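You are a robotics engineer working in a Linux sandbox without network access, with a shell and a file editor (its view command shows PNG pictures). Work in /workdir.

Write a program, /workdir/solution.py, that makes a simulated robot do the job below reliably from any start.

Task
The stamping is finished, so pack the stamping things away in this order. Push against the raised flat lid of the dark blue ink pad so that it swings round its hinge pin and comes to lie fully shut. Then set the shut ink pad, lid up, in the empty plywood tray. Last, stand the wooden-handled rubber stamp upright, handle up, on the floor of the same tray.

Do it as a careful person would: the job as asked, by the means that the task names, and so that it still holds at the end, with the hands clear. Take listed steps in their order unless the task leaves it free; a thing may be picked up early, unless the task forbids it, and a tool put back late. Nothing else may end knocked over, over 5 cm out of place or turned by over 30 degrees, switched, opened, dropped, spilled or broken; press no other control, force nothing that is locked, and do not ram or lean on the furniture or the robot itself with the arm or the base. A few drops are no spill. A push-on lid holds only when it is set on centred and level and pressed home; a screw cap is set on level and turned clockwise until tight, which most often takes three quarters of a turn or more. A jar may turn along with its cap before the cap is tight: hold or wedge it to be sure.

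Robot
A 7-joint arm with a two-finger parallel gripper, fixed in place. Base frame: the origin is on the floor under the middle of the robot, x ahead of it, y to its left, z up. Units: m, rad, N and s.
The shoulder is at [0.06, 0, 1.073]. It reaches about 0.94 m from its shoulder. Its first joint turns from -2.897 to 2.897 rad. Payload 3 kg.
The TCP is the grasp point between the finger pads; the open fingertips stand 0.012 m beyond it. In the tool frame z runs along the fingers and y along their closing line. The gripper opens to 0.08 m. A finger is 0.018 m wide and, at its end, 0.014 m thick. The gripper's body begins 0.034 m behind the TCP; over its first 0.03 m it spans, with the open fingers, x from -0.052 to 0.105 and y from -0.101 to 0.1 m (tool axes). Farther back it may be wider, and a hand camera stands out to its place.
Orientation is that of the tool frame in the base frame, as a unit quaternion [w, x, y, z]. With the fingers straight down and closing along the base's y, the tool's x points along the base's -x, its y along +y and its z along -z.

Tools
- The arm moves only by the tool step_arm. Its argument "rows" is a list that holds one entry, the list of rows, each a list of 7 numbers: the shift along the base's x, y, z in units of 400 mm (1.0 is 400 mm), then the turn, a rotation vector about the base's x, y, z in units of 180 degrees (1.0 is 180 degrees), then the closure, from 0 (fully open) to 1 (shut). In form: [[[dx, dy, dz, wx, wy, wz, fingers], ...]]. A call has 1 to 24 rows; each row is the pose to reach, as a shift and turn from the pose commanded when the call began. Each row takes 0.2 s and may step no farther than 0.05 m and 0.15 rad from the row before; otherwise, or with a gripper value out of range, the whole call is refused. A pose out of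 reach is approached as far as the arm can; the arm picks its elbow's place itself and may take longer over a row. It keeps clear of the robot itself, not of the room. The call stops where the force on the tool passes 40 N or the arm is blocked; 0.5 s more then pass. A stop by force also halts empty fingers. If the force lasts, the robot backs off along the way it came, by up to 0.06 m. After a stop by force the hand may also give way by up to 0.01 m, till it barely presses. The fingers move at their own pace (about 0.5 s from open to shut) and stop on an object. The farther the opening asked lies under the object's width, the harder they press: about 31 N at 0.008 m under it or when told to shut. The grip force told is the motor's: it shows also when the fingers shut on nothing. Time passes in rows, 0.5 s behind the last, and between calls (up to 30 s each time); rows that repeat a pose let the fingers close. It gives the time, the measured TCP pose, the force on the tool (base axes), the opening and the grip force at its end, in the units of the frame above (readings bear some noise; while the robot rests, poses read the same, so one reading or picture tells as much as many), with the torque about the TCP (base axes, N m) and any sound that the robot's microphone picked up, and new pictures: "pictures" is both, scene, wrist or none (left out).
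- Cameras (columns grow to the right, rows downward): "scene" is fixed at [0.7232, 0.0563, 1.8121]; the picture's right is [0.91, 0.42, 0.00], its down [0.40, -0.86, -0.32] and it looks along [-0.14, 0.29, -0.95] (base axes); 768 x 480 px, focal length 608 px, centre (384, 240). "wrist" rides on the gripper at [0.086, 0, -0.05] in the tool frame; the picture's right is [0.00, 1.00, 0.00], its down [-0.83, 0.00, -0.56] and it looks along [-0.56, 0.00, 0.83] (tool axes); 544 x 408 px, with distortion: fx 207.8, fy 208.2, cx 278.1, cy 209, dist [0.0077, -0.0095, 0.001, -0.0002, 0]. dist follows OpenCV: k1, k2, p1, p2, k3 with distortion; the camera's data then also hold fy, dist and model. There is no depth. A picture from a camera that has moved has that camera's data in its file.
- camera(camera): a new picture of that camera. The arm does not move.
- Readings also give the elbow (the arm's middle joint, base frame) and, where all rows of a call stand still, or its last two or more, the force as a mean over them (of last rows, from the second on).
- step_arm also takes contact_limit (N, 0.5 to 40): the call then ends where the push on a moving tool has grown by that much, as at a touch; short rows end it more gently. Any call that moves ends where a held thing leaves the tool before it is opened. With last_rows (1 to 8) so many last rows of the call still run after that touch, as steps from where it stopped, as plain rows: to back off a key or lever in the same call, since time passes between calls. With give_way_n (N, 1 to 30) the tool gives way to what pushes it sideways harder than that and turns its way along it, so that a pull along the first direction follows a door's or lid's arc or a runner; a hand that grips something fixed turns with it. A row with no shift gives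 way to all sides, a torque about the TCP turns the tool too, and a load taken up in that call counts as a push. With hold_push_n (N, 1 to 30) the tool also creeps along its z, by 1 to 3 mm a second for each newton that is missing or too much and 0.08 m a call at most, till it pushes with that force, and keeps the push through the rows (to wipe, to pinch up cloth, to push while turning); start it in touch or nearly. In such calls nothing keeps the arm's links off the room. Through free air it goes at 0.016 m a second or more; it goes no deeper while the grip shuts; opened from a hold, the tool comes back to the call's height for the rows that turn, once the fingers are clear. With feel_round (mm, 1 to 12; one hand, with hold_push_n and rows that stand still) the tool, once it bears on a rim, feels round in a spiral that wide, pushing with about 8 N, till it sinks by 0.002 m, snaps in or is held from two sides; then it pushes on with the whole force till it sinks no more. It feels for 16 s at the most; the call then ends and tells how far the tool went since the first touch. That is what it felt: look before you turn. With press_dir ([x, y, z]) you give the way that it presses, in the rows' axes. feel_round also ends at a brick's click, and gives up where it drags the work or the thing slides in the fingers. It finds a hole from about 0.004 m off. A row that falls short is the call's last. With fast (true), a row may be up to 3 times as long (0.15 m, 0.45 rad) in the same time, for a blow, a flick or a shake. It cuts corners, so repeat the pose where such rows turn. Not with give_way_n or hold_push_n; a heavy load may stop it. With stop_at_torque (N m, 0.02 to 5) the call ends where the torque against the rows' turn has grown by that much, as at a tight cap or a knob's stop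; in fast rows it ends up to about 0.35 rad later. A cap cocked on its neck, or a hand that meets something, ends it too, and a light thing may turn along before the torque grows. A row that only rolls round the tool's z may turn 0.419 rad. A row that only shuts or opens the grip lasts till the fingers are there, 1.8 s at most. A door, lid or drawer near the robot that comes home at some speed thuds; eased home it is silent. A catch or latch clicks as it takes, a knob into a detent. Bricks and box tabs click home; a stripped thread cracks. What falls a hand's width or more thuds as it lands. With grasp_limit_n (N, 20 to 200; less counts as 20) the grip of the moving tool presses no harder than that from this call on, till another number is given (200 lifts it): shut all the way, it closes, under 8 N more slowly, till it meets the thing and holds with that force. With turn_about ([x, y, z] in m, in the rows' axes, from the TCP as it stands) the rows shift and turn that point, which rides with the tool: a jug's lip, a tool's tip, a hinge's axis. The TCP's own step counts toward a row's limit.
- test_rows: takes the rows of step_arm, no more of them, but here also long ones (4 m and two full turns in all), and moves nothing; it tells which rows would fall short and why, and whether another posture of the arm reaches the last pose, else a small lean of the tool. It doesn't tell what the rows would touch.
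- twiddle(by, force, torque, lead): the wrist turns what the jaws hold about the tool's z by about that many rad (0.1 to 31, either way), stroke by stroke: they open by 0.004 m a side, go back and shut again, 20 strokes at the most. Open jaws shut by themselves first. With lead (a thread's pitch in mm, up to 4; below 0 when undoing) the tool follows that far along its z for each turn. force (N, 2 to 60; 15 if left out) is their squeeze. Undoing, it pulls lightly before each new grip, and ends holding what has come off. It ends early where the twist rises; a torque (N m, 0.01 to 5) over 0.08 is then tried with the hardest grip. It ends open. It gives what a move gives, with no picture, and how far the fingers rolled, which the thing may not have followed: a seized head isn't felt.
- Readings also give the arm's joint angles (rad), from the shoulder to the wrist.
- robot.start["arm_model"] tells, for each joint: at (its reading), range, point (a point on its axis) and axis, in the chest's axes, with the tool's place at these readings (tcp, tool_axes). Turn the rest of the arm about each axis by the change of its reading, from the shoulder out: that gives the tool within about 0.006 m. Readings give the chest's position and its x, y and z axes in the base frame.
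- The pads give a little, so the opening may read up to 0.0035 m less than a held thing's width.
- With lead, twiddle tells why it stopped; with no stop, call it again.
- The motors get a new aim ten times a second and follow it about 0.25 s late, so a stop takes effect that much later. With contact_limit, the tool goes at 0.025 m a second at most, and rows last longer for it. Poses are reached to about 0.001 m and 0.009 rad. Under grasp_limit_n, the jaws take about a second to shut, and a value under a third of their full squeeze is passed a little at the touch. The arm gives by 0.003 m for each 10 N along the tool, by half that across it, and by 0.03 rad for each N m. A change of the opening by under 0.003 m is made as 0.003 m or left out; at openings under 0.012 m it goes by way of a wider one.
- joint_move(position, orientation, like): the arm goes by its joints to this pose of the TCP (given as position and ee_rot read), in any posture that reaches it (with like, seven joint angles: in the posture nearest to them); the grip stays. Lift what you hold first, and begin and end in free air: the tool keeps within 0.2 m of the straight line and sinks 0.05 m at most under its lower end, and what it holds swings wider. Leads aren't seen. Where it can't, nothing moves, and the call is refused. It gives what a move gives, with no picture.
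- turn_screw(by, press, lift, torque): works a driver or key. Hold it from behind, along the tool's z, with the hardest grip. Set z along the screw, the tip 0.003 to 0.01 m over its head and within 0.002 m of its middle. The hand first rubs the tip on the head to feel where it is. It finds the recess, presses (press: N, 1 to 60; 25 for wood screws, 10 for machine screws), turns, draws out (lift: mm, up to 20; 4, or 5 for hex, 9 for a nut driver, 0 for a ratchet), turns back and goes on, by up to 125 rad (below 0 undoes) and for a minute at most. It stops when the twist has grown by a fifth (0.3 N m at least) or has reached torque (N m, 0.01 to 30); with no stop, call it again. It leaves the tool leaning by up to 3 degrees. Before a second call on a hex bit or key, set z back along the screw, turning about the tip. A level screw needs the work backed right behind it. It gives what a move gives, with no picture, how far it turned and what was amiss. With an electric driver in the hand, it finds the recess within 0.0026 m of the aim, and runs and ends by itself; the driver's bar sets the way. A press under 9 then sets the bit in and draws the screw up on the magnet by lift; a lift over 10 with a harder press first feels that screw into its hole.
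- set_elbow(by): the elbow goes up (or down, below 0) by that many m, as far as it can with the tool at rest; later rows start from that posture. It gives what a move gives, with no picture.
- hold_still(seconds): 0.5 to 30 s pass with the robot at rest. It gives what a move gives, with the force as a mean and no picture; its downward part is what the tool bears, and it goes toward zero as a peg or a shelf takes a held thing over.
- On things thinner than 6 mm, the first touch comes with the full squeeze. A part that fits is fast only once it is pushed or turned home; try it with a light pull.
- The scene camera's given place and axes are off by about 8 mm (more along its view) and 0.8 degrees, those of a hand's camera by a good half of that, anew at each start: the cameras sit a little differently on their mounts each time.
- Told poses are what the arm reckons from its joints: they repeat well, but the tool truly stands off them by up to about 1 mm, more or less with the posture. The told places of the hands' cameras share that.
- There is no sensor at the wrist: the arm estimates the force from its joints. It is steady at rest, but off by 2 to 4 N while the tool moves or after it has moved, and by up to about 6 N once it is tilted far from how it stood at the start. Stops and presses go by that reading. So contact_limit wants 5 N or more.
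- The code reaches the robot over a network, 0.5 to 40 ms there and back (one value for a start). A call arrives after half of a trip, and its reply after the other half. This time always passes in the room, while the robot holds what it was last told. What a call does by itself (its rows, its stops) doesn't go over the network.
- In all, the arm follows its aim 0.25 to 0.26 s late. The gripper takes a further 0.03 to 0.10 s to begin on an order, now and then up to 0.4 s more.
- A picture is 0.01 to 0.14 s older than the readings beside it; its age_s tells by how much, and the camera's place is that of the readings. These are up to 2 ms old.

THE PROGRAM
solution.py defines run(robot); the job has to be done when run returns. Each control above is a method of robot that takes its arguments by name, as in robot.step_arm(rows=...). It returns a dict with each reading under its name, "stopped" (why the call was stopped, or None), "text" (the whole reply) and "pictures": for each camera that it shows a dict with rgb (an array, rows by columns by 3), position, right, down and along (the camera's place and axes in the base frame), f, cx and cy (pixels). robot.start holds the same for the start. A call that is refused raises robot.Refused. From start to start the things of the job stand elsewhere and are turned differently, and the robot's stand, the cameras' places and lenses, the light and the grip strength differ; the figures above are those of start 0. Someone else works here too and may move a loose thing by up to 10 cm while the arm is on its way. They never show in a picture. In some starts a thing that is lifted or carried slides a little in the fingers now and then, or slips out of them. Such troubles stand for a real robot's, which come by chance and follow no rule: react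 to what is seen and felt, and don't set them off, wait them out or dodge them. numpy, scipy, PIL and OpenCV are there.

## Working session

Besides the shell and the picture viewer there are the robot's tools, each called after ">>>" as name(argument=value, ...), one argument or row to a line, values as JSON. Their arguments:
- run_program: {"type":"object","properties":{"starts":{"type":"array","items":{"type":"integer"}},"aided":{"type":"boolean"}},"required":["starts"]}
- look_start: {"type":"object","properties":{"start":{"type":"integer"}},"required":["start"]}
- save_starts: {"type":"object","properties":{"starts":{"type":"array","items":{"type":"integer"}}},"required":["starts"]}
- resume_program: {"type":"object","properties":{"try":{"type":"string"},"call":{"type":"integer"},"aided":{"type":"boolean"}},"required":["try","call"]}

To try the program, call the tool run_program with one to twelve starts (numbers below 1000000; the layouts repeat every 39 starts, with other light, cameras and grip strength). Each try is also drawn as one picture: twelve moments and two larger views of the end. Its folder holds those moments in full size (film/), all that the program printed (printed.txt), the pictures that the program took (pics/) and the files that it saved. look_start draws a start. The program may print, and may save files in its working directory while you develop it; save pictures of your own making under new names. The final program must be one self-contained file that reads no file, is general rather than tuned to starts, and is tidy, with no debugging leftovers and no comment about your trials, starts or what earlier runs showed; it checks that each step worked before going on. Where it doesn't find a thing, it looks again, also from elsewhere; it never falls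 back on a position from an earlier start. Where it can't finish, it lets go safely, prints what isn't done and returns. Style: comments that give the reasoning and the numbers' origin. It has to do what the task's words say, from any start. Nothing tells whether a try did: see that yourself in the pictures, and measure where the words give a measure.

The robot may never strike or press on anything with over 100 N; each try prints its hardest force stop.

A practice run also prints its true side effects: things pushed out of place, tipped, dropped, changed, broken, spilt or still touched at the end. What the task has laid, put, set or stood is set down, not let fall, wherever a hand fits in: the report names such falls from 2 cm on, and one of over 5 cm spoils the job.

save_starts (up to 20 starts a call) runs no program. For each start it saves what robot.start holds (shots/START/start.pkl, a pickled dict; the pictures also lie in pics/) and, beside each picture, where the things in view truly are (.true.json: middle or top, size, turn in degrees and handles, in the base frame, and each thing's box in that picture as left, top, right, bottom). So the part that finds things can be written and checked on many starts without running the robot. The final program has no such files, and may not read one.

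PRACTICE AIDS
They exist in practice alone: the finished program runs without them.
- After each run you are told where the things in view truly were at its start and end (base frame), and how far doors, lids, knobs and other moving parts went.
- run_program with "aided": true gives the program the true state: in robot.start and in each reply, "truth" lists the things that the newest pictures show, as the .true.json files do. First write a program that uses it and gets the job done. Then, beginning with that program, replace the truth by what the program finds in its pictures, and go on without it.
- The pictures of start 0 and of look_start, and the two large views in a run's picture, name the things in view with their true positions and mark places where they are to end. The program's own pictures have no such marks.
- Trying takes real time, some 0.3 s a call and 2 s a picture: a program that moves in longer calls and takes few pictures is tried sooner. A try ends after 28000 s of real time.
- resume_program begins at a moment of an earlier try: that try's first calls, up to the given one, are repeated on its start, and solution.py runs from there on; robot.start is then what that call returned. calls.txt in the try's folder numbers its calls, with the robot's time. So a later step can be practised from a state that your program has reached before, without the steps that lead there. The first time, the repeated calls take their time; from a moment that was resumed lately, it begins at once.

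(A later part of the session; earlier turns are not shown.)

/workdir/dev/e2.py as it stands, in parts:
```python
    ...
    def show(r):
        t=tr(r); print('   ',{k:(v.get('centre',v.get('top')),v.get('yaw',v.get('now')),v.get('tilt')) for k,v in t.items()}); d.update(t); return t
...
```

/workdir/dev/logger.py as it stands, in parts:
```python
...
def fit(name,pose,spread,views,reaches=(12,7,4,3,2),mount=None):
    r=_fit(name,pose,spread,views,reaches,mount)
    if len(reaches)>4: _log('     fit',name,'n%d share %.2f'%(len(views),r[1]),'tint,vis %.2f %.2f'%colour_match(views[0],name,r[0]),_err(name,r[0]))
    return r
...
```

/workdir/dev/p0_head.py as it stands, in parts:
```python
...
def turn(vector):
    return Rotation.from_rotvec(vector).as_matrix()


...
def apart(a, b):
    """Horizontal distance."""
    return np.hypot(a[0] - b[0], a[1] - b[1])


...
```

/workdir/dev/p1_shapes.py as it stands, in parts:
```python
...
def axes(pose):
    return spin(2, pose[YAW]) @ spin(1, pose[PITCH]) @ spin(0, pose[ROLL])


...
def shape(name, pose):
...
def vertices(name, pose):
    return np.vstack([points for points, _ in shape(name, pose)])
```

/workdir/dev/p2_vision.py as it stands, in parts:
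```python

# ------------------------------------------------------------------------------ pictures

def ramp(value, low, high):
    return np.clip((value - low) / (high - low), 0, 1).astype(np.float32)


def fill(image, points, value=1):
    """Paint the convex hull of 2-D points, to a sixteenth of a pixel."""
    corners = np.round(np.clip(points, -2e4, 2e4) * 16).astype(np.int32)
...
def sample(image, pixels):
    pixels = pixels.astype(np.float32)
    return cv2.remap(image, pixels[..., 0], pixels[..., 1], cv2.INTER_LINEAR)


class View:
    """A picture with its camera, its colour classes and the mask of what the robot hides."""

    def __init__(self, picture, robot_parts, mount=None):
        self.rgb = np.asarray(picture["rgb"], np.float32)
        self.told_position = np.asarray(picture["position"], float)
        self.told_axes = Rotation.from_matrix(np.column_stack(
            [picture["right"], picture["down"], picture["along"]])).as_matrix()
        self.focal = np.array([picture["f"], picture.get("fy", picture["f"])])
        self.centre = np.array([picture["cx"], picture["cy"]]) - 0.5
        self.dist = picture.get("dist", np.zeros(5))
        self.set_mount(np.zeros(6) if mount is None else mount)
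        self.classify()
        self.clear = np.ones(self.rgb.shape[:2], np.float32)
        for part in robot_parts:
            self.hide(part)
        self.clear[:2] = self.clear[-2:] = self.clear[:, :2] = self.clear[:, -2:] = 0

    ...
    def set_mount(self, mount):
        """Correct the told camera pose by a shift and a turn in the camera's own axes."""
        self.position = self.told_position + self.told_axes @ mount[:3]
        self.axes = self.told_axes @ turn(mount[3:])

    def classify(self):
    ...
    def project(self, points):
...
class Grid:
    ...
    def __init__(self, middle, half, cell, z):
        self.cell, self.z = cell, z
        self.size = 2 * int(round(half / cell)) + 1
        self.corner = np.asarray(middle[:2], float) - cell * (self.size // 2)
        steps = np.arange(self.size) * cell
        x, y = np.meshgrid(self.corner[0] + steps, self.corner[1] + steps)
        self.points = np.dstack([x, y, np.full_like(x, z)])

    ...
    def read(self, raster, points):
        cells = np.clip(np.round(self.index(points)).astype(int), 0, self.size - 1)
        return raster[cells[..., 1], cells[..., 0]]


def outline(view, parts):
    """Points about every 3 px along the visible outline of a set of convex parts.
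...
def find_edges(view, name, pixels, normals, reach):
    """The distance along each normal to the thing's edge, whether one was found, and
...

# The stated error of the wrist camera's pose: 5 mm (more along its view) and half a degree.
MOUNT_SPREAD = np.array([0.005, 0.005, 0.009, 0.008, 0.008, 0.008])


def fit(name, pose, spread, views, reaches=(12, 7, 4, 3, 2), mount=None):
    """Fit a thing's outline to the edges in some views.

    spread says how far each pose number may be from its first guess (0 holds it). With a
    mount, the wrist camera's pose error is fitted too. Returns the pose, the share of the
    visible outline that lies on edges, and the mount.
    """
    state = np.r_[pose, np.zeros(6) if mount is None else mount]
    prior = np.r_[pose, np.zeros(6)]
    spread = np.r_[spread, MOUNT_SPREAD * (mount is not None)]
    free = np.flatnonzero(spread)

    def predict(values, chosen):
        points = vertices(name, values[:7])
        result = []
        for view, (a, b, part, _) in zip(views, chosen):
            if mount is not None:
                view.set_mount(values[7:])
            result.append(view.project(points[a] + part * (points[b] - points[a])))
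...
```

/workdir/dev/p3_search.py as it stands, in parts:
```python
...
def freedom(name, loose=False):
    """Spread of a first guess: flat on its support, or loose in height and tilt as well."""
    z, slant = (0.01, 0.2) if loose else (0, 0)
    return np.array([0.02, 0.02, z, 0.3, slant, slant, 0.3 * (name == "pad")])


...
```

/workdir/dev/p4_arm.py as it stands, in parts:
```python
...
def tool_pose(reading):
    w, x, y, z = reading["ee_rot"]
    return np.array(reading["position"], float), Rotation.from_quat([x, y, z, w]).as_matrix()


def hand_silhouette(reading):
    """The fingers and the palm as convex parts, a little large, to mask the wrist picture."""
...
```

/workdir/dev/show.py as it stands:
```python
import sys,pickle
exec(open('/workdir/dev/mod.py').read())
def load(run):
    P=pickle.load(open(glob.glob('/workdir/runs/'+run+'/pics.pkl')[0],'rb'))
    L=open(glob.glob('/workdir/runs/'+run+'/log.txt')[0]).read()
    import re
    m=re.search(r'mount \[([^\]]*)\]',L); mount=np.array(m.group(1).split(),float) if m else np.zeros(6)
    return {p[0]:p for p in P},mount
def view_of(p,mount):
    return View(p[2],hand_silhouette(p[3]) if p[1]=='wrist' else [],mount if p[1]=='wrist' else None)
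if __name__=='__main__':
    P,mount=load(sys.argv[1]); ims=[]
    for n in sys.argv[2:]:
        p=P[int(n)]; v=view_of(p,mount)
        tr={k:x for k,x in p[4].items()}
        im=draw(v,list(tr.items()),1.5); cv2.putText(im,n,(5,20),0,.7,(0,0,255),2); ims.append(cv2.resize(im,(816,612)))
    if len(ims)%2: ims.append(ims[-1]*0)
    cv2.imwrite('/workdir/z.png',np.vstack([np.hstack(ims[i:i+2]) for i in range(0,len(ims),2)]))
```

```bash
cd /workdir; python3 dev/show.py 006_start35 26 96 172 575; cp z.png y.png; grep -n "ASKEW\|> look\|n3 share" runs/006_start35/log.txt | grep -B1 -A0 "ASKEW" | cut -c1-150 | head -20; grep -n "n3 share" runs/006_start35/log.txt | tail -14 | cut -c1-150
```

```text
193:     fit stamp n3 share 0.89 tint,vis 0.67 1.00 stamp(0.688 0.149 0.760 y-180 t1) E[2.2 -0.2 0.1 y-0.7]
194:  ASKEW stamp(0.688 0.149 0.760 y-180 t0) E[2.2 -0.2 0.0 y-0.7]
--
259:     fit stamp n3 share 0.90 tint,vis 0.67 1.00 stamp(0.688 0.149 0.760 y-179 t0) E[2.1 -0.3 0.1 y-0.4]
260:  ASKEW stamp(0.688 0.149 0.760 y-179 t0) E[2.1 -0.3 0.0 y-0.4]
--
325:     fit stamp n3 share 0.89 tint,vis 0.67 1.00 stamp(0.688 0.148 0.760 y-179 t1) E[2.1 -0.5 0.1 y-0.3]
326:  ASKEW stamp(0.688 0.148 0.760 y1 t0) E[2.1 -0.5 0.0 y-0.2]
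--
341:     fit pad n3 share 0.86 tint,vis 0.96 1.00 pad(0.426 0.395 0.758 y176 t7 l6.7) E[1.6 -3.7 -1.8 y179.1 L9.2]
342:  ASKEW pad(0.426 0.395 0.758 y176 t7 l6.8) E[1.6 -3.7 -1.9 y179.2 L9.2]
--
415:     fit stamp n3 share 0.90 tint,vis 0.67 1.00 stamp(0.688 0.149 0.760 y-179 t0) E[2.1 -0.3 -0.1 y-0.4]
416:  ASKEW stamp(0.688 0.149 0.760 y-179 t0) E[2.1 -0.3 0.0 y-0.4]
--
479:     fit stamp n3 share 0.90 tint,vis 0.68 1.00 stamp(0.688 0.149 0.760 y-179 t1) E[2.0 -0.1 0.3 y-0.3]
480:  ASKEW stamp(0.688 0.149 0.760 y1 t0) E[2.0 -0.2 0.0 y-0.1]
--
495:     fit pad n3 share 0.82 tint,vis 0.96 1.00 pad(0.422 0.404 0.763 y176 t8 l0.2) E[2.4 -1.8 3.4 y180.0 L7.1]
496:  ASKEW pad(0.422 0.403 0.757 y176 t8 l7.8) E[2.1 -3.4 -3.0 y179.6 L7.1]
473:     fit stamp n3 share 0.91 tint,vis 0.69 1.00 stamp(0.688 0.149 0.760 y1 t1) E[2.0 -0.2 0.3 y-0.1]
474:     fit stamp n3 share 0.90 tint,vis 0.69 1.00 stamp(0.688 0.149 0.760 y1 t1) E[2.0 -0.2 0.3 y-0.1]
475:     fit stamp n3 share 0.89 tint,vis 0.68 1.00 stamp(0.688 0.149 0.760 y-179 t1) E[2.0 -0.1 0.3 y-0.4]
476:     fit stamp n3 share 0.89 tint,vis 0.68 1.00 stamp(0.688 0.149 0.760 y1 t1) E[2.0 -0.1 0.3 y-0.1]
477:     fit stamp n3 share 0.90 tint,vis 0.68 1.00 stamp(0.688 0.149 0.760 y-179 t1) E[2.0 -0.1 0.3 y-0.3]
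478:     fit stamp n3 share 0.89 tint,vis 0.68 1.00 stamp(0.688 0.149 0.760 y1 t1) E[2.0 -0.1 0.3 y-0.1]
479:     fit stamp n3 share 0.90 tint,vis 0.68 1.00 stamp(0.688 0.149 0.760 y-179 t1) E[2.0 -0.1 0.3 y-0.3]
489:     fit pad n3 share 0.82 tint,vis 0.96 1.00 pad(0.422 0.402 0.757 y176 t8 l8.3) E[2.1 -3.5 -3.3 y179.6 L7.1]
490:     fit pad n3 share 0.83 tint,vis 0.96 1.00 pad(0.422 0.403 0.757 y176 t8 l7.8) E[2.1 -3.4 -3.0 y179.6 L7.1]
491:     fit pad n3 share 0.83 tint,vis 0.96 1.00 pad(0.422 0.403 0.757 y176 t8 l7.7) E[2.1 -3.4 -2.9 y179.6 L7.1]
492:     fit pad n3 share 0.83 tint,vis 0.96 1.00 pad(0.422 0.403 0.757 y176 t8 l7.7) E[2.1 -3.4 -2.9 y179.6 L7.1]
493:     fit pad n3 share 0.83 tint,vis 0.96 1.00 pad(0.422 0.403 0.757 y176 t8 l7.8) E[2.1 -3.4 -3.0 y179.6 L7.1]
494:     fit pad n3 share 0.82 tint,vis 0.96 1.00 pad(0.422 0.404 0.763 y176 t8 l0.2) E[2.4 -1.8 3.5 y180.0 L7.1]
495:     fit pad n3 share 0.82 tint,vis 0.96 1.00 pad(0.422 0.404 0.763 y176 t8 l0.2) E[2.4 -1.8 3.4 y180.0 L7.1]
```

View /workdir/y.png

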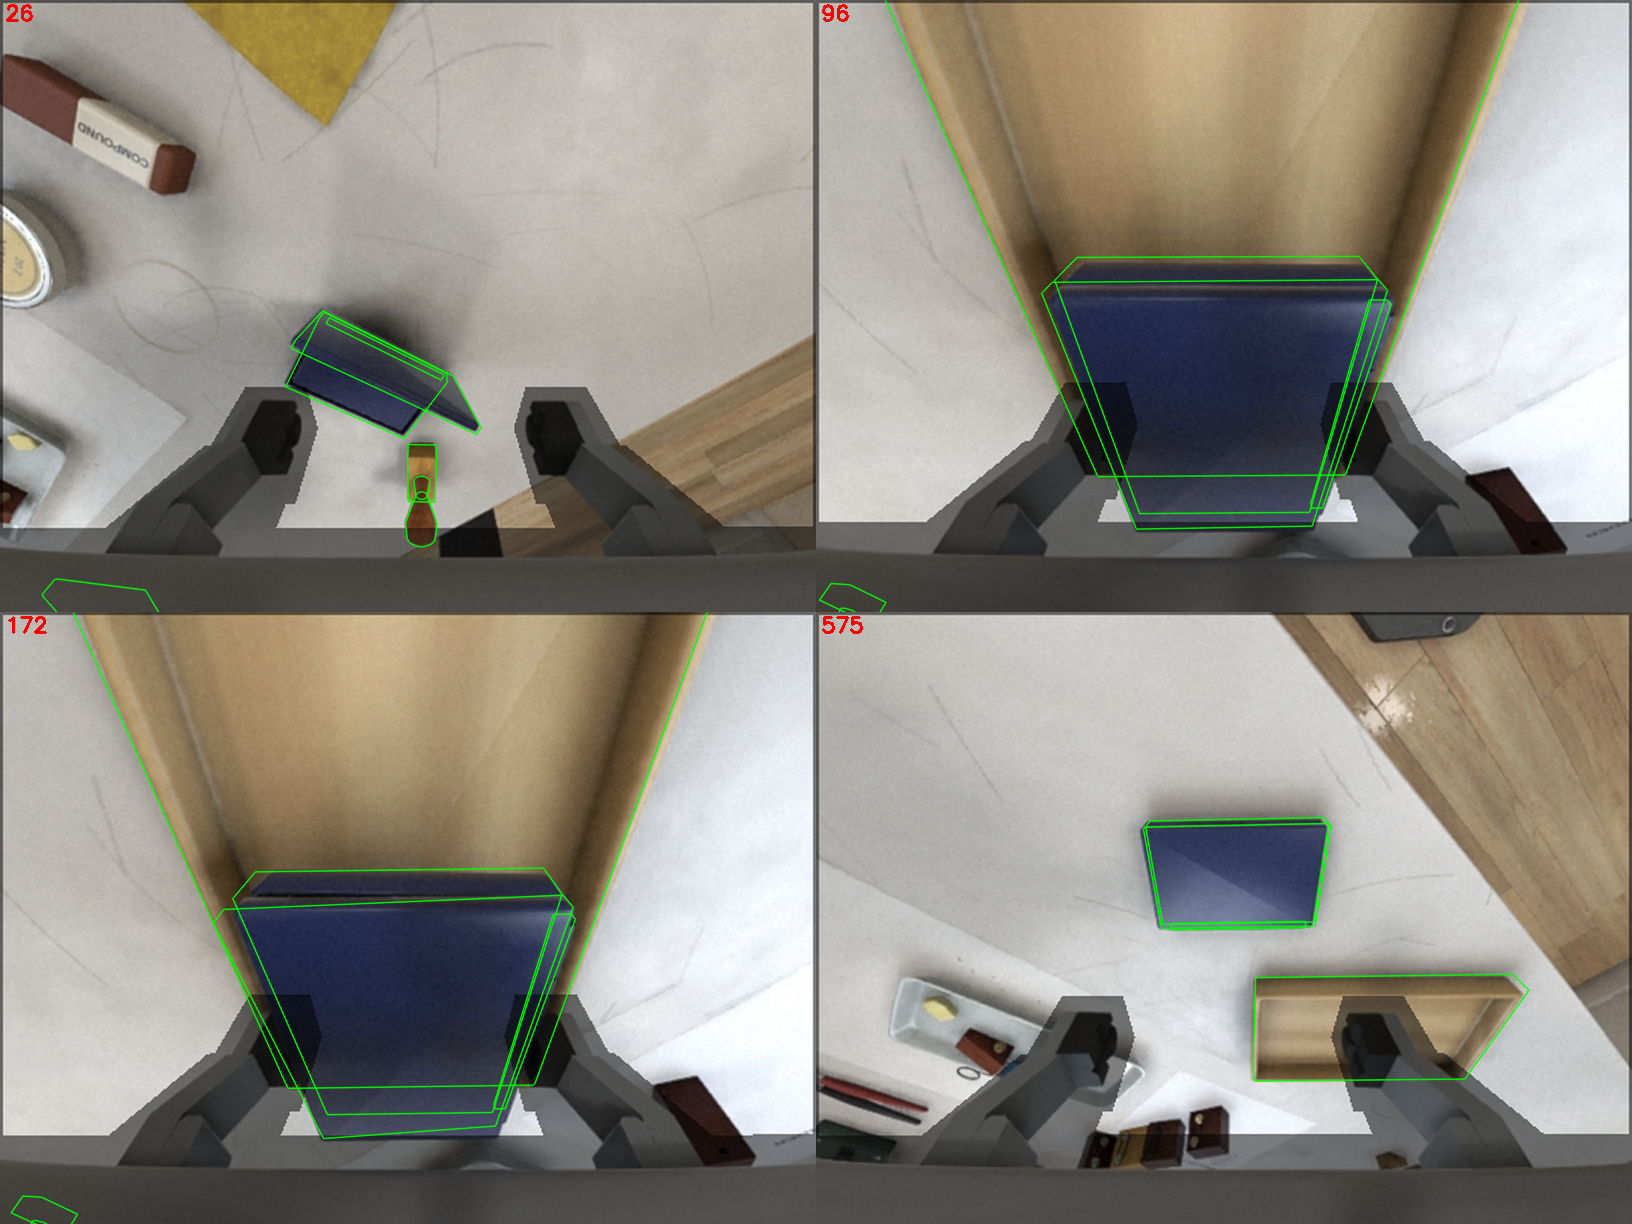

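```bash
cd /workdir; cat > dev/t_lat.py <<'EOF'
import sys; sys.argv=sys.argv[:1]+sys.argv[1:]
exec(open('/workdir/dev/show.py').read().split("if __name__")[0])
import os
for d in sorted(glob.glob('runs/00[4-9]_*')):
    try: P,mount=load(d[5:])
    except Exception as e: continue
    ks=sorted(P); out=[]
    for a,b in zip(ks,ks[1:]):
        pa,pb=P[a],P[b]
        if len(pa)<5 or 'pad' not in pa[4]: continue
        if 0.072<pb[3]['width']<0.078 and pa[3]['width']>0.079:
            tool=tool_pose(pb[3]); ya=tool[1][:,1]
            before,after=pa[4]['pad'],pb[4]['pad']
            v=view_of(pa,mount); est=before.copy(); est[2]=round((est[2]-.76)/.005)*.005+.76; est[4]=0
            e=fit('pad',est,freedom('pad'),[v])[0]
            out.append('shift %.1f est-tcp %.1f true_after-tcp %.1f'%((after-before)[:3]@ya*1e3,(e[:3]-tool[0])@ya*1e3,(after[:3]-tool[0])@ya*1e3))
    print(d,mount,*out[:4],sep='\n    ')
EOF
python3 dev/t_lat.py
```

```text
runs/005_start14
    [-0.0006 -0.0034 -0.0122  0.0033 -0.0018  0.001 ]
runs/005_start8
    [ 0.0017  0.0018  0.0078 -0.0013  0.0018  0.0008]
    shift -1.4 est-tcp 0.7 true_after-tcp -0.0
    shift 0.0 est-tcp 0.3 true_after-tcp -0.4
runs/006_start0
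    [-0.0036  0.0021  0.0035 -0.0005  0.0054  0.0044]
    shift 0.0 est-tcp 0.4 true_after-tcp 0.3
    shift -1.0 est-tcp 0.4 true_after-tcp -0.1
runs/006_start25
    [ 0.0012 -0.0038 -0.0033 -0.0004  0.0013  0.0002]
    shift 3.6 est-tcp -0.8 true_after-tcp 0.5
    shift 2.0 est-tcp -0.2 true_after-tcp -0.3
runs/006_start28
    [ 0.0016  0.0018  0.007  -0.0021  0.0047  0.0028]
    shift 0.0 est-tcp 0.4 true_after-tcp 0.1
    shift -0.6 est-tcp 0.3 true_after-tcp -0.1
    shift 0.0 est-tcp 0.1 true_after-tcp -0.5
    shift 0.0 est-tcp 0.2 true_after-tcp -0.5
runs/006_start35
    [ 0.0009  0.0017 -0.0091 -0.0039  0.0005  0.0001]
    shift -1.4 est-tcp 0.1 true_after-tcp 0.5
    shift -1.0 est-tcp 1.8 true_after-tcp 0.4
    shift -1.1 est-tcp 2.0 true_after-tcp 0.4
    shift -1.0 est-tcp 1.5 true_after-tcp 0.4
```

```bash
cd /workdir; cat > dev/t_mount.py <<'EOF'
import sys
exec(open('/workdir/dev/show.py').read().split("if __name__")[0])
for run in sys.argv[1:]:
    P,mount=load(run)
    print(run,'cal',mount)
    # mount from truth: per thing over the first pictures
    for name in ('pad','tray','stamp'):
        groups={}
        for k,p in P.items():
            if p[1]!='wrist' or p[3]['width']<0.079 or name not in p[4]: continue
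            t=p[4][name].copy()
            if t[4] or apart(t,p[3]['position'])>0.06: continue
            t[2]=round((t[2]-.76)/.005)*.005+.76
            groups.setdefault(tuple(np.round(t,3)),[]).append((k,t))
        for g in list(groups.values())[:3]:
            g=g[:6]; V=[view_of(P[k],mount) for k,_ in g]
            s=np.zeros(7); s[0]=1e-5
            r=fit(name,g[0][1],s,V,(5,3,2,2),mount.copy())
            print('  ',name,'L%.0f'%np.degrees(g[0][1][6]),[k for k,_ in g],'%.2f'%r[1],r[2])
EOF
python3 dev/t_mount.py 006_start25 006_start35 006_start0; python3 dev/show.py 006_start25 51 49; grep -n "lean" runs/006_start25/log.txt | sed -n 4,12p | cut -c1-120
```

```text
006_start25 cal [ 0.0012 -0.0038 -0.0033 -0.0004  0.0013  0.0002]
   pad L105 [20, 22, 24] 0.68 [ 0.0009 -0.0033 -0.0001  0.0048  0.001   0.0002]
   pad L-0 [38, 40] 1.00 [ 0.0005 -0.0047 -0.0046  0.0015  0.0004 -0.0027]
   pad L-0 [47, 49, 51, 61, 63, 65] 0.84 [-0.001  -0.0036 -0.0029 -0.0008  0.001   0.0004]
   tray L0 [26, 57, 71, 85, 107, 111] 0.86 [-0.0016 -0.0049 -0.0028 -0.0055  0.0082 -0.0069]
   stamp L0 [28, 59, 73, 87, 109, 132] 0.87 [-0.0005 -0.0036 -0.0035  0.0018  0.0016  0.0017]
   stamp L0 [204] 0.96 [-0.0002 -0.004  -0.0036  0.0018 -0.0002 -0.    ]
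006_start35 cal [ 0.0009  0.0017 -0.0091 -0.0039  0.0005  0.0001]
   pad L105 [3, 5, 7] 0.61 [ 0.0032  0.0035 -0.0048  0.0098 -0.0038 -0.0035]
   pad L105 [24, 33, 42] 0.99 [ 0.001   0.0037 -0.0084 -0.0052  0.0011 -0.0061]
   pad L-0 [52, 54, 56] 0.82 [ 0.0023  0.0001 -0.0095 -0.0075  0.0022 -0.0043]
   tray L0 [10, 29, 38, 72, 104, 142] 0.81 [-0.0009  0.0038 -0.0087 -0.0034  0.0056 -0.0069]
   stamp L0 [12, 31, 40, 74, 106, 108] 0.72 [ 0.0005  0.003  -0.0134  0.0004  0.0009 -0.0014]
006_start0 cal [-0.0036  0.0021  0.0035 -0.0005  0.0054  0.0044]
   pad L105 [3, 5, 7] 0.99 [-0.0033  0.0015  0.0029 -0.0025  0.0044  0.0011]
   pad L-0 [27, 29] 0.80 [-0.0033  0.0028  0.004  -0.0028  0.0005 -0.0039]
   pad L-0 [36, 38, 40] 0.98 [-0.0044  0.001   0.0039 -0.0017  0.0076 -0.0027]
   tray L0 [9, 55, 59, 61, 68, 70] 0.81 [-0.004   0.      0.0035 -0.0056  0.0022  0.0043]
   stamp L0 [11, 13, 15, 17, 57, 88] 0.87 [-0.0027  0.0018  0.0044 -0.001   0.0001  0.0002]
   stamp L0 [114, 118, 122, 126, 130, 134] 0.99 [-0.0026  0.0007  0.0032 -0.0013  0.      0.0039]
5:   #7 t17.4 step n20 p[ 0.258  -0.5704  0.9905] lean1 rho0.24 q-1.95,0.64 F[-1.9 -0.1  0.7] w0.0800  
6:   #8 t21.9 step n20 p[ 0.7281 -0.1698  0.9508] lean2 rho0.49 q-2.05,0.95 F[-0.7 -1.2  1.1] w0.0800  
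7:   #9 t25.5 step n20 p[0.7295 0.3382 0.9221] lean3 rho0.67 q-1.58,1.17 F[-2.3  0.1  1.2] w0.0800  
8:   #10 t26.2 step n7 p[0.7267 0.3418 0.9221] lean3 rho0.66 q-1.58,1.17 F[-1.6 -0.2  0.9] w0.0800  
9:   #12 t27.0 step n17 p[0.7259 0.3428 0.9218] lean3 rho0.67 q-1.58,1.17 F[-1.5 -0.4  0.7] w0.0800  
10:   #14 t27.8 step n20 p[0.726  0.3428 0.9223] lean3 rho0.65 q-1.61,1.15 F[-1.4 -0.2  0.2] w0.0800  
11:   #15 t29.1 step n9 p[0.6924 0.3749 0.9195] lean4 rho0.33 q-1.61,0.87 F[-1.  -0.2  0.8] w0.0800  
13:   #17 t32.3 step n13 p[0.3059 0.4353 1.0297] lean0 rho0.00 q-1.27,0.82 F[-0.9 -0.5 -0.4] w0.0800  
15:   #19 t37.1 step n10 p[0.469  0.6862 0.8996] lean4 rho0.79 q-0.78,0.54 F[-1.5 -0.3  0.2] w0.0800  
```

View /workdir/z.png

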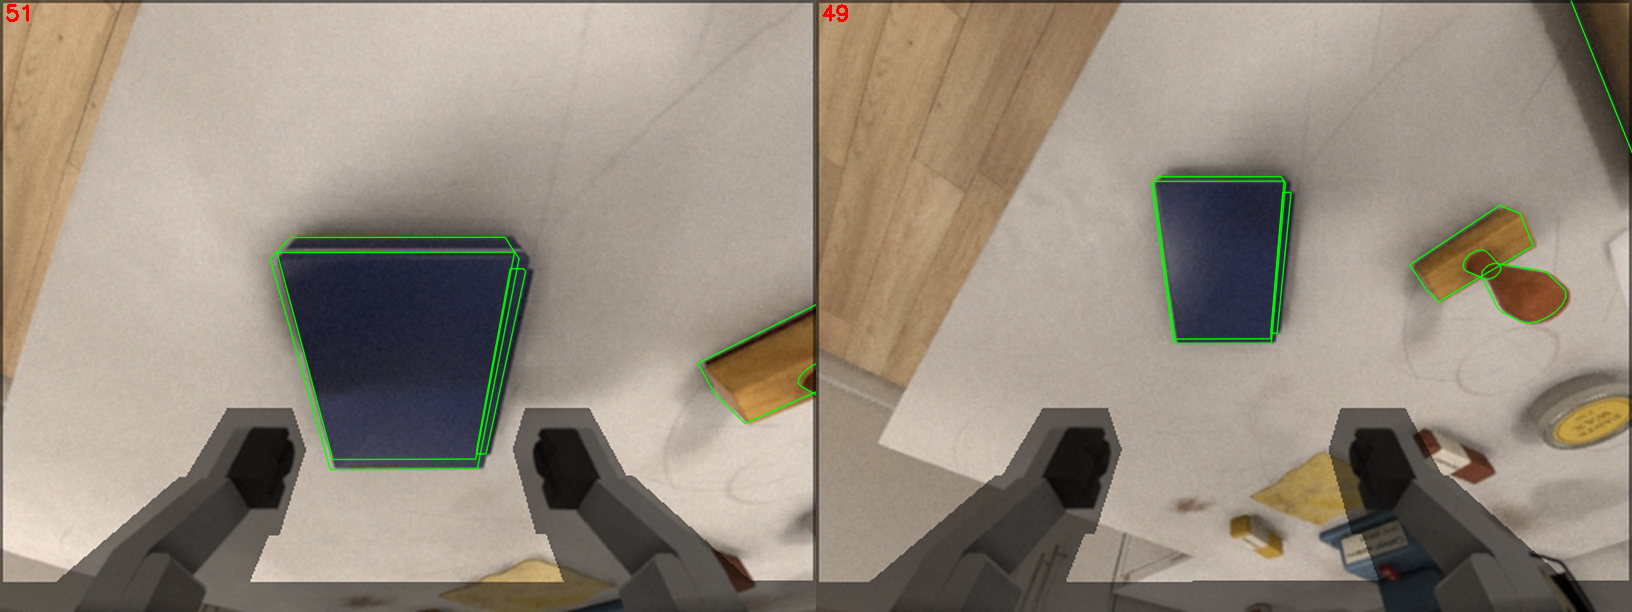

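```bash
cd /workdir; python3 - <<'EOF'
import re
p='dev/p2_vision.py'; s=open(p).read()
s=s.replace('''        """Correct the told camera pose by a shift and a turn in the camera's own axes."""
        self.position = self.told_position + self.told_axes @ mount[:3]
        self.axes = self.told_axes @ turn(mount[3:])
''','''        """Correct the told pose by a shift and a turn about the fingertips (camera's axes)."""
        self.axes = self.told_axes @ turn(mount[3:])
        self.position = (self.told_position + self.told_axes @ (mount[:3] + TIPS_SEEN)
                         - self.axes @ TIPS_SEEN)
''')
s=s.replace('''# ------------------------------------------------------------------------------ pictures
''','''# ------------------------------------------------------------------------------ pictures

# The point midway between the fingertips in the wrist camera's axes, by its stated place,
# and the stated error of that place: 5 mm (more along its view) and half a degree.
TIPS_SEEN = np.array([0.0, 0.042, 0.098])
MOUNT_SPREAD = np.array([0.005, 0.005, 0.009, 0.008, 0.008, 0.008])

''')
s=s.replace('''# The stated error of the wrist camera's pose: 5 mm (more along its view) and half a degree.
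MOUNT_SPREAD = np.array([0.005, 0.005, 0.009, 0.008, 0.008, 0.008])


''','''def sideways_error(views):
    """How far the wrist camera sits to the right of its told place, by where it sees the
    gap between the open fingers; None if their dark pads cannot be made out."""
    # The fingers are dark in every view, while what lies behind them changes.
    light = np.max([view.rgb.mean(2) for view in views], 0)
    view = views[0]
    middle = view.project(view.position + view.axes @ TIPS_SEEN)
    scale = TIPS_SEEN[2] / view.focal[0]
    steps = np.arange(0.028, 0.052, 0.0001)     # outward, across the pads at 0.04 m
    edges = []
    for side in (1, -1):
        line = np.dstack(np.meshgrid(middle[0] + side * steps / scale,
                                     middle[1] + np.arange(-20, 21)))
        shade = sample(light, line)
        dark = shade < (shade[:, :20].mean(1, keepdims=True) + shade.min(1, keepdims=True)) / 2
        crossed = shade.min(1) < 0.4 * shade[:, :20].min(1)
        edges.append(np.where(crossed, steps[dark.argmax(1)], np.nan))
    errors = (edges[1] - edges[0]) / 2
    return np.nanmedian(errors) if np.isfinite(errors).sum() > 10 else None


''')
s=s.replace('''def fit(name, pose, spread, views, reaches=(12, 7, 4, 3, 2), mount=None):''','''def fit(name, pose, spread, views, reaches=(12, 7, 4, 3, 2), mount=None):''')
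s=s.replace('''    spread says how far each pose number may be from its first guess (0 holds it). With a
    mount, the wrist camera's pose error is fitted too. Returns the pose, the share of the
    visible outline that lies on edges, and the mount.
    """
    state = np.r_[pose, np.zeros(6) if mount is None else mount]
    prior = np.r_[pose, np.zeros(6)]
    spread = np.r_[spread, MOUNT_SPREAD * (mount is not None)]
''','''    spread says how far each number may be from its first guess (0 holds it). With a mount
    and six more spreads, the wrist camera's pose error is fitted too. Returns the pose, the
    share of the visible outline that lies on edges, and the mount.
    """
    prior = np.r_[pose, np.zeros(6) if mount is None else mount]
    state = prior.copy()
''')
open(p,'w').write(s)
EOF
cat > dev/t_fing.py <<'EOF'
import sys
exec(open('/workdir/dev/show.py').read().split("if __name__")[0])
for d in sorted(glob.glob('runs/00[5-6]_*')):
    P,_=load(d[5:]); ks=sorted(P)
    L=open(d+'/log.txt').read().splitlines(); i=[k for k,l in enumerate(L) if l.startswith('  mount')][0]
    last=int([l for l in L[:i] if l.startswith('   #')][-1].split()[0][1:])+1
    cal=[k for k in ks if k<=last and P[k][1]=='wrist'][-3:]
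    V=[view_of(P[k],np.zeros(6)) for k in cal]
    e=sideways_error(V); print(d,cal,'side %.2f'%(e*1e3),['%.2f'%((sideways_error([v]) or 0)*1e3) for v in V])
    t=P[cal[0]][4]['pad'].copy(); t[2]=.76
    for m0,sp in ((np.zeros(6),MOUNT_SPREAD),(np.r_[e,0,0,0,0,0],MOUNT_SPREAD*[0,1,1,1,1,1])):
        pose,share,m=fit('pad',t,np.r_[freedom('pad'),sp],V,(20,16,12,8,5,3,2,2),m0)
        errs=[];far=[]
        for k in ks:
            p=P[k]
            if p[1]!='wrist' or p[3]['width']<.079 or 'pad' not in p[4]: continue
            tr=p[4]['pad'].copy()
            if tr[6]>.02 or apart(tr,p[3]['position'])>.02 or tr[4]: continue
            tr[2]=round((tr[2]-.76)/.005)*.005+.76
            est=fit('pad',tr,freedom('pad'),[view_of(p,m)])[0]; R=tool_pose(p[3])[1]
            (errs if p[3]['position'][2]<.83 else far).append(((est-tr)[:3]@R)[:2]*1e3)
        print('   share %.2f'%share,m,'E',((pose-t)[:2]*1e3).round(1),'close lat',np.round([x[1] for x in errs[:6]],1),'far rms',np.sqrt(np.mean(np.square(far),0)).round(1) if far else '')
EOF
python3 dev/t_fing.py
```

```text
runs/005_start14 [7, 9, 11] side -0.75 ['-0.75', '-0.80', '-0.65']
   share 0.99 [-0.0008 -0.0037 -0.0121  0.003  -0.0015  0.0009] E [-0.8 -0.6] close lat [] far rms [0.5 0.4]
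   share 0.97 [-0.0007 -0.0037 -0.012   0.0032 -0.002   0.0009] E [-0.8 -0.7] close lat [] far rms [0.5 0.4]
runs/005_start8 [6, 8, 10] side 2.20 ['2.25', '-3.65', '2.20']
   share 0.98 [ 0.0019  0.002   0.0077 -0.0012  0.0015  0.001 ] E [0.5 0.8] close lat [-0.6  0.7] far rms [0.7 0.5]
   share 0.98 [ 0.0022  0.002   0.0077 -0.0009 -0.0002 -0.0002] E [0.5 0.8] close lat [-0.3  1. ] far rms [0.7 0.4]
runs/006_start0 [3, 5, 7] side -2.75 ['-2.70', '-7.00', '-2.70']
   share 1.00 [-0.0033  0.0022  0.0035 -0.0001  0.0062  0.0039] E [-0.4  0.2] close lat [ 0.  -0.5] far rms [1.9 0.8]
   share 0.99 [-0.0027  0.0019  0.0033 -0.0017  0.0033  0.0018] E [-0.3  0.1] close lat [ 0.4 -0.1] far rms [1.8 0.9]
runs/006_start25 [20, 22, 24] side 1.05 ['1.05', '-1.00', '0.82']
   share 0.99 [ 0.0014 -0.0037 -0.0034 -0.0007  0.0009  0.0003] E [-1.5  2. ] close lat [2.3 2.6 1.5 2.3 2.4 1.7] far rms [1.  1.7]
   share 0.99 [ 0.001  -0.0037 -0.0033 -0.0001  0.0028  0.0015] E [-1.5  2. ] close lat [2.1 2.4 1.2 2.1 2.2 1.4] far rms [1.  1.7]
runs/006_start28 [3, 5, 7] side 2.20 ['2.30', '2.15', '2.20']
   share 0.98 [ 0.002   0.002   0.0069 -0.0021  0.0045  0.0031] E [ 0.3 -0.2] close lat [ 0.3 -0.3  0.6  0.7  0.5 -0.2] far rms [0.6 0.7]
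   share 0.98 [ 0.0022  0.0019  0.0069 -0.0025  0.0035  0.0012] E [ 0.3 -0.1] close lat [ 0.5 -0.1  0.7  0.8  0.7 -0.1] far rms [0.6 0.7]
runs/006_start35 [3, 5, 7] side 1.20 ['1.22', '1.15', '1.25']
   share 0.99 [ 0.0009  0.0021 -0.0092 -0.0036  0.0003  0.0002] E [ 2.5 -1.2] close lat [ 0.4  0.6  0.2  0.2 -0.2] far rms [1.5 2.1]
   share 0.99 [ 0.0012  0.0021 -0.0091 -0.0036 -0.001  -0.0008] E [ 2.5 -1.2] close lat [ 0.5  0.7  0.3  0.3 -0.1] far rms [1.5 2.1]
```

```bash
cd /workdir; grep -n -B8 -A1 "w0.074" runs/006_start25/log.txt | cut -c1-150 | head -14; python3 - <<'EOF'
import sys
exec(open('/workdir/dev/show.py').read().split("if __name__")[0])
P,m=load('006_start25')
prev=None
for k in sorted(P):
    p=P[k]
    if p[1]=='wrist' and p[3]['position'][2]<.83 and apart(p[4]['pad'],p[3]['position'])<.02:
        tr=p[4]['pad'].copy(); z=tr[2]; pos,R=tool_pose(p[3]); tr[4]=0
        est=fit('pad',tr,freedom('pad'),[view_of(p,m)])[0]
        print(k,'w %.4f'%p[3]['width'],'truth',tr[:3],'tr-tcp',((tr[:3]-pos)@R*1e3).round(1),'est-tcp',((est[:3]-pos)@R*1e3).round(1),'age',p[2].get('age_s'),'cam-tcp',((np.array(p[2]['position'])-pos)@R*1e3).round(1),np.round(p[3]['joint angles'],2))
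EOF
```

```text
158-     fit stamp n1 share 1.00 tint,vis 0.84 1.00 stamp(0.333 0.765 0.760 y-3 t0) E[-1.2 2.3 0.0 y-0.0]
159-     fit pad n1 share 1.00 tint,vis 0.96 1.00 pad(0.444 0.665 0.760 y44 t0 l-0.1) E[-1.6 1.4 0.0 y-0.1 L-0.0]
160-  obs#91 pad(0.444 0.665 0.760 y44 t0 l-0.1) E[-1.6 1.4 0.0 y-0.1 L-0.0] unsure:
161-   #92 t145.3 step n11 p[0.4433 0.6655 0.8081] lean0 rho0.28 q-0.57,0.04 F[-1.5 -0.1  0.5] w0.0798 8 
162-     fit pad n1 share 0.98 tint,vis 0.96 1.00 pad(0.444 0.665 0.760 y44 t0 l0.9) E[-1.8 1.4 0.0 y-0.0 L-0.0]
163-  obs#93 pad(0.444 0.665 0.760 y44 t0 l0.9) E[-1.8 1.4 0.0 y-0.0 L-0.0] unsure:
164-   #94 t146.5 step n3 p[0.445  0.6652 0.7958] lean0 rho0.28 q-0.56,0.04 F[-1.5  0.   1.3] w0.0798  
165-   #95 t148.4 step n7 p[0.4432 0.6656 0.7736] lean0 rho0.29 q-0.54,0.05 F[-0.9  0.1 -0.1] w0.0798 6 
166:   #96 t149.8 step n3 p[0.4433 0.6656 0.7737] lean0 rho0.29 q-0.54,0.05 F[-0.9  0.  -0.2] w0.0746  
167-     fit pad n1 share 0.79 tint,vis 0.83 0.91 pad(0.442 0.668 0.760 y44 t0 l1.2) E[-1.9 1.2 0.0 y-0.3 L-0.0]
168:   #98 t151.1 step n3 p[0.4437 0.6653 0.8095] lean0 rho0.29 q-0.55,0.05 F[-1.6  0.1 -1.6] w0.0746  
169:   #99 t155.0 step n17 p[0.1813 0.648  0.81  ] lean0 rho-0.22 q-0.44,-0.50 F[-1.2 -0.4 -1.1] w0.0746  
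170-  slid#100 False pad(0.179 0.649 0.796 y92 t0 l0.0) E[-2.5 -0.2 0.3 y-0.7 L0.0]
171-     fit tray n1 share 0.74 tint,vis 0.97 0.44 tray(0.177 0.685 0.760 y92 t0) E[-2.0 1.0 0.0 y-0.7]
51 w 0.0798 truth [0.447 0.661 0.76 ] tr-tcp [-0.3 -1.4 48.4] est-tcp [ 0.2  0.8 48.4] age 0.107 cam-tcp [ 86.4   1.3 -49.8] [ 1.42  1.15 -0.63  1.1   0.66  1.07  0.01]
65 w 0.0798 truth [0.447 0.661 0.76 ] tr-tcp [-0.  -1.9 47.9] est-tcp [ 0.5  0.5 47.9] age 0.082 cam-tcp [ 86.3   1.5 -49.9] [ 1.4   1.14 -0.59  1.1   0.62  1.06  0.03]
79 w 0.0798 truth [0.447 0.662 0.76 ] tr-tcp [-0.6 -1.5 48.9] est-tcp [-0.1 -0.2 48.9] age 0.083 cam-tcp [ 86.2   1.4 -49.4] [ 1.4   1.14 -0.6   1.1   0.62  1.07  0.02]
93 w 0.0798 truth [0.446 0.664 0.76 ] tr-tcp [-0.7 -2.9 48.1] est-tcp [-0.3 -0.8 48.1] age 0.091 cam-tcp [ 86.2   1.1 -50.2] [ 1.39  1.14 -0.57  1.09  0.59  1.06  0.04]
97 w 0.0746 truth [0.444 0.667 0.76 ] tr-tcp [-1.5  0.5 13.7] est-tcp [-0.9  2.5 13.7] age 0.089 cam-tcp [ 86.2   1.3 -50.2] [ 1.36  1.2  -0.54  1.05  0.6   1.03  0.05]
100 w 0.0746 truth [0.181 0.649 0.796] tr-tcp [-1.   0.2 14. ] est-tcp [-1.8  2.3 14. ] age 0.103 cam-tcp [ 85.4   0.7 -50.1] [ 1.78  0.76 -0.44  1.75  0.45  0.74 -0.5 ]
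103 w 0.0746 truth [0.182 0.65  0.765] tr-tcp [-1.5 -0.2 14. ] est-tcp [-3.3  2.3 14. ] age 0.098 cam-tcp [ 85.4   0.8 -50.1] [ 1.78  0.83 -0.43  1.72  0.49  0.71 -0.53]
124 w 0.0798 truth [0.182 0.65  0.765] tr-tcp [ 1.3 -1.5 48.2] est-tcp [ 0.7  0.8 48.2] age 0.102 cam-tcp [ 85.4   1.1 -49.8] [ 1.78  0.75 -0.43  1.74  0.44  0.74 -0.49]
138 w 0.0798 truth [0.182 0.65  0.765] tr-tcp [ 0.8 -1.2 48.2] est-tcp [-0.2  0.3 48.2] age 0.097 cam-tcp [ 85.3   1.1 -50.1] [ 1.78  0.75 -0.43  1.74  0.44  0.74 -0.49]
152 w 0.0798 truth [0.183 0.651 0.765] tr-tcp [ 1.3 -1.1 48.6] est-tcp [ 0.5  0.6 48.6] age 0.085 cam-tcp [ 85.4   0.8 -49.9] [ 1.75  0.75 -0.4   1.73  0.41  0.75 -0.48]
166 w 0.0798 truth [0.184 0.652 0.765] tr-tcp [ 1.1 -1.8 48.6] est-tcp [-0.3  0.2 48.6] age 0.079 cam-tcp [ 85.3   1.  -50.1] [ 1.76  0.76 -0.42  1.73  0.43  0.75 -0.48]
170 w 0.0747 truth [0.182 0.652 0.765] tr-tcp [ 1.9 -0.3 13.3] est-tcp [-1.4  2.  13.3] age 0.097 cam-tcp [ 85.4   0.7 -49.9] [ 1.74  0.82 -0.38  1.71  0.45  0.69 -0.5 ]
173 w 0.0747 truth [0.182 0.646 0.796] tr-tcp [ 1.   0.3 13.6] est-tcp [ 0.2  2.7 13.6] age 0.098 cam-tcp [ 85.    0.8 -49.9] [ 1.77  0.75 -0.43  1.76  0.44  0.72 -0.51]
176 w 0.0747 truth [0.182 0.647 0.765] tr-tcp [ 1.  -0.4 13.4] est-tcp [-1.2  1.8 13.4] age 0.082 cam-tcp [ 85.4   0.5 -49.8] [ 1.75  0.81 -0.39  1.74  0.46  0.68 -0.51]
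```

```bash
cd /workdir; python3 - <<'EOF'
p='dev/p2_vision.py'; s=open(p).read()
s=s.replace('''        """Correct the told pose by a shift and a turn about the fingertips (camera's axes)."""
        self.axes = self.told_axes @ turn(mount[3:])
        self.position = (self.told_position + self.told_axes @ (mount[:3] + TIPS_SEEN)
                         - self.axes @ TIPS_SEEN)
''','''        """Correct the told pose by a shift, and a turn about the TCP, in the camera's axes."""
        self.axes = self.told_axes @ turn(mount[3:])
        self.position = (self.told_position + self.told_axes @ (mount[:3] + self.tcp)
                         - self.axes @ self.tcp)
''')
s=s.replace('''# The point midway between the fingertips in the wrist camera's axes, by its stated place,
# and the stated error of that place: 5 mm (more along its view) and half a degree.
TIPS_SEEN = np.array([0.0, 0.042, 0.098])
''','''# The stated error of the wrist camera's pose: 5 mm (more along its view) and half a degree.
''')
s=s.replace('''    def __init__(self, picture, robot_parts, mount=None):''','''    def __init__(self, picture, tcp, robot_parts, mount=(0,) * 6):''')
s=s.replace('''        self.set_mount(np.zeros(6) if mount is None else mount)
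''','''        self.tcp = (tcp - self.told_position) @ self.told_axes
        self.set_mount(mount)
''')
s=s.replace('''    middle = view.project(view.position + view.axes @ TIPS_SEEN)
    scale = TIPS_SEEN[2] / view.focal[0]
''','''    middle = view.project(view.position + view.axes @ view.tcp)
    scale = view.tcp[2] / view.focal[0]
''')
open(p,'w').write(s)
p='dev/show.py'; s=open(p).read()
s=s.replace("View(p[2],hand_silhouette(p[3]) if p[1]=='wrist' else [],mount if p[1]=='wrist' else None)","View(p[2],np.array(p[3]['position']),hand_silhouette(p[3]) if p[1]=='wrist' else [],mount if p[1]=='wrist' else np.zeros(6))")
open(p,'w').write(s)
EOF
python3 dev/t_fing.py; python3 - <<'EOF'
exec(open('/workdir/dev/mod.py').read())
o=[]
for k in range(40):
    s=pickle.load(open('/workdir/shots/%d/start.pkl'%k,'rb')); p,R=tool_pose(s); w=s['pictures']['wrist']
    v=View(w,p,[]); o.append(np.r_[(np.array(w['position'])-p)@R*1e3,v.tcp*1e3,(sideways_error([v]) or np.nan)*1e3,w['f']])
o=np.array(o); print(np.nanmean(o,0),np.nanstd(o,0),np.nanmin(o,0),np.nanmax(o,0),np.isnan(o).sum(),sep='\n')
EOF
```

```text
runs/005_start14 [7, 9, 11] side -0.65 ['-0.60', '0.25', '-0.95']
   share 0.99 [-0.0008 -0.0037 -0.0121  0.0032 -0.0015  0.0009] E [-0.8 -0.6] close lat [] far rms [0.5 0.4]
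   share 0.95 [-0.0006 -0.0036 -0.0119  0.0034 -0.0024  0.0007] E [-0.8 -0.7] close lat [] far rms [0.4 0.4]
runs/005_start8 [6, 8, 10] side 2.10 ['2.10', '0.00', '1.90']
   share 0.98 [ 0.0019  0.002   0.0077 -0.0013  0.0015  0.001 ] E [0.5 0.8] close lat [-0.6  0.7] far rms [0.7 0.5]
   share 0.98 [ 0.0021  0.002   0.0077 -0.001   0.0002  0.0002] E [0.5 0.8] close lat [-0.4  0.9] far rms [0.7 0.4]
runs/006_start0 [3, 5, 7] side -2.20 ['-2.22', '-3.75', '-3.20']
   share 1.00 [-0.0033  0.0022  0.0035 -0.0001  0.0062  0.0038] E [-0.4  0.2] close lat [ 0.  -0.5] far rms [1.9 0.8]
   share 0.99 [-0.0022  0.0019  0.0033 -0.0008  0.0006  0.0001] E [-0.2 -0.1] close lat [0.8 0.3] far rms [1.7 1. ]
runs/006_start25 [20, 22, 24] side -0.10 ['-0.10', '0.15', '2.10']
   share 0.99 [ 0.0013 -0.0037 -0.0034 -0.0006  0.001   0.0003] E [-1.5  2. ] close lat [2.3 2.6 1.5 2.3 2.4 1.7] far rms [1.  1.7]
   share 0.99 [-0.0001 -0.0036 -0.003   0.0011  0.0097  0.0054] E [-1.5  2.1] close lat [1.3 1.6 0.4 1.3 1.4 0.7] far rms [1.  1.6]
runs/006_start28 [3, 5, 7] side 2.05 ['2.05', '2.55', '1.90']
   share 0.98 [ 0.0019  0.002   0.0069 -0.0021  0.0045  0.0031] E [ 0.3 -0.2] close lat [ 0.3 -0.3  0.6  0.7  0.5 -0.2] far rms [0.6 0.7]
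   share 0.98 [ 0.002   0.0019  0.0069 -0.0023  0.0039  0.0024] E [ 0.3 -0.1] close lat [ 0.4 -0.2  0.6  0.8  0.6 -0.2] far rms [0.6 0.7]
runs/006_start35 [3, 5, 7] side 0.02 ['0.00', '1.55', '2.20']
   share 0.99 [ 0.0009  0.0021 -0.0092 -0.0036  0.0004  0.0002] E [ 2.5 -1.2] close lat [ 0.4  0.6  0.2  0.2 -0.2] far rms [1.5 2.1]
   share 0.99 [ 0.      0.0021 -0.0095 -0.0039  0.005   0.0032] E [ 2.3 -1.2] close lat [-0.1  0.1 -0.4 -0.3 -0.7] far rms [1.5 2.2]
[ 86.1701   0.1827 -50.0514  -0.2041  43.1164  89.8408   0.2145 207.8   ]
[0.8547 0.7426 0.1679 0.7444 0.7546 0.4672 1.7182 0.    ]
[ 84.9     -1.23   -50.3741  -1.3862  42.0622  89.0442  -2.45   207.8   ]
[ 87.5012   1.4004 -49.4751   1.22    44.6963  90.6267   3.15   207.8   ]
9
```

```bash
cd /workdir; cat > dev/t_slid.py <<'EOF'
import sys
exec(open('/workdir/dev/show.py').read().split("if __name__")[0])
tiles=[]
for d in sorted(glob.glob('runs/'+(sys.argv[1] if len(sys.argv)>1 else '00[5-6]')+'_*')):
    P,m=load(d[5:]); ks=sorted(P); first=None
    for k in ks:
        p=P[k]
        if p[1]!='wrist': continue
        if not .072<p[3]['width']<.078: first=None; continue
        tr=p[4]['pad']; pos,R=tool_pose(p[3]); rel=(tr[:3]-pos)@R*1e3
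        v=view_of(p,m)
        if first is None:
            t=tr.copy(); t[4]=0; t[2]=round((t[2]-.76)/.005)*.005+.76
            first=(v,fit('pad',t,freedom('pad'),[v])[0],rel,k); continue
        v0,src,rel0,k0=first
        a,b,part,normals=outline(v0,shape('pad',src)); pts=vertices('pad',src); px=v0.project(pts[a]+part*(pts[b]-pts[a]))
        (then,found,_),(now,_,_)=(find_edges(x,'pad',px,normals,10) for x in (v0,v))
        dd=abs(now-then)[found]
        print(d[5:],k0,k,'z%.3f'%pos[2],'L%.1f T%.1f'%(np.degrees(tr[6]),np.degrees(tr[4])),'drel',(rel-rel0).round(1),'pct',np.percentile(dd,[50,75,85,92]).round(1))
        if pos[2]>.8:
            t=np.vstack([x.rgb[150:215,130:420,::-1].astype(np.uint8) for x in (v0,v)]); t=(255*(t/255.)**.6).astype(np.uint8); cv2.putText(t,'%s %d L%.1f'%(d[-2:],k,np.degrees(tr[6])),(3,12),0,.45,(0,0,255),1); tiles.append(t)
while len(tiles)%5: tiles.append(tiles[0]*0)
cv2.imwrite('z.png',np.vstack([np.hstack(tiles[i:i+5]) for i in range(0,len(tiles),5)]))
EOF
python3 dev/t_slid.py
```

```text
005_start8 51 55 z0.809 L3.5 T3.0 drel [-0.2  0.3  2.7] pct [1.4 2.  2.4 3.4]
005_start8 81 84 z0.810 L0.0 T0.0 drel [-0.4  0.5  0.1] pct [0.3 1.  1.3 1.8]
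005_start8 81 85 z0.810 L0.0 T0.0 drel [-0.4  0.5  0.1] pct [0.4 0.9 1.3 1.9]
006_start0 44 48 z0.809 L0.0 T0.0 drel [ 0.4 -0.5  0.3] pct [0.4 1.  1.3 1.9]
006_start0 44 51 z0.779 L0.0 T0.0 drel [ 0.3 -1.3  0.1] pct [1.3 3.6 4.7 5.5]
006_start0 76 79 z0.810 L0.0 T0.0 drel [-0.3 -1.  -0.3] pct [1.3 3.3 4.2 4.6]
006_start0 76 82 z0.779 L0.0 T0.0 drel [-0.3 -0.4 -0.1] pct [0.2 0.8 1.2 1.6]
006_start25 97 100 z0.810 L0.0 T0.0 drel [ 0.5 -0.3  0.3] pct [0.4 0.8 1.2 1.4]
006_start25 97 103 z0.779 L0.0 T0.0 drel [ 0.1 -0.7  0.3] pct [0.7 4.3 5.3 6. ]
006_start25 170 173 z0.810 L0.0 T0.0 drel [-0.9  0.7  0.3] pct [3.8 5.6 6.3 7.1]
006_start25 170 176 z0.778 L0.0 T0.0 drel [-0.9 -0.   0.1] pct [0.5 1.1 1.9 2.6]
006_start28 46 50 z0.809 L3.6 T3.0 drel [ 0.4 -0.2  2. ] pct [1.8 2.6 3.8 4.3]
006_start28 79 82 z0.810 L0.2 T0.0 drel [-0.4  0.   0.3] pct [0.4 1.  2.  3.2]
006_start28 79 85 z0.779 L0.2 T0.0 drel [-0.3 -0.2 -0. ] pct [2.  4.7 5.5 6.3]
006_start28 110 113 z0.810 L5.8 T4.0 drel [ 0.  -0.3  2.9] pct [ 4.   8.2 10.  11.8]
006_start28 142 145 z0.809 L0.2 T0.0 drel [ 0.3  0.4 -0.1] pct [0.5 1.8 2.9 4. ]
006_start28 199 202 z0.810 L0.2 T0.0 drel [ 0.4 -0.9 -0.2] pct [0.4 1.  1.7 3.5]
006_start28 199 205 z0.779 L0.2 T0.0 drel [ 0.6 -0.8 -0. ] pct [1.6 4.2 5.4 6.2]
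006_start35 60 64 z0.810 L1.6 T5.0 drel [-1.8 -0.5  3.3] pct [ 4.9  7.   9.7 11.3]
006_start35 93 96 z0.809 L0.5 T0.0 drel [-0.1 -0.2  0.7] pct [0.6 1.2 1.3 1.7]
006_start35 131 134 z0.809 L0.0 T0.0 drel [-0.7 -0.1 -0.5] pct [0.5 1.  1.2 1.5]
006_start35 169 172 z0.809 L3.0 T3.0 drel [ 0.6 -0.3  1.7] pct [0.7 1.2 1.7 2.5]
006_start35 222 225 z0.810 L0.3 T0.0 drel [ 0.1  0.6 -0.4] pct [0.6 1.  1.3 1.6]
006_start35 260 263 z0.810 L6.1 T5.0 drel [-0.9  1.1  3. ] pct [2.  2.8 3.6 4. ]
```

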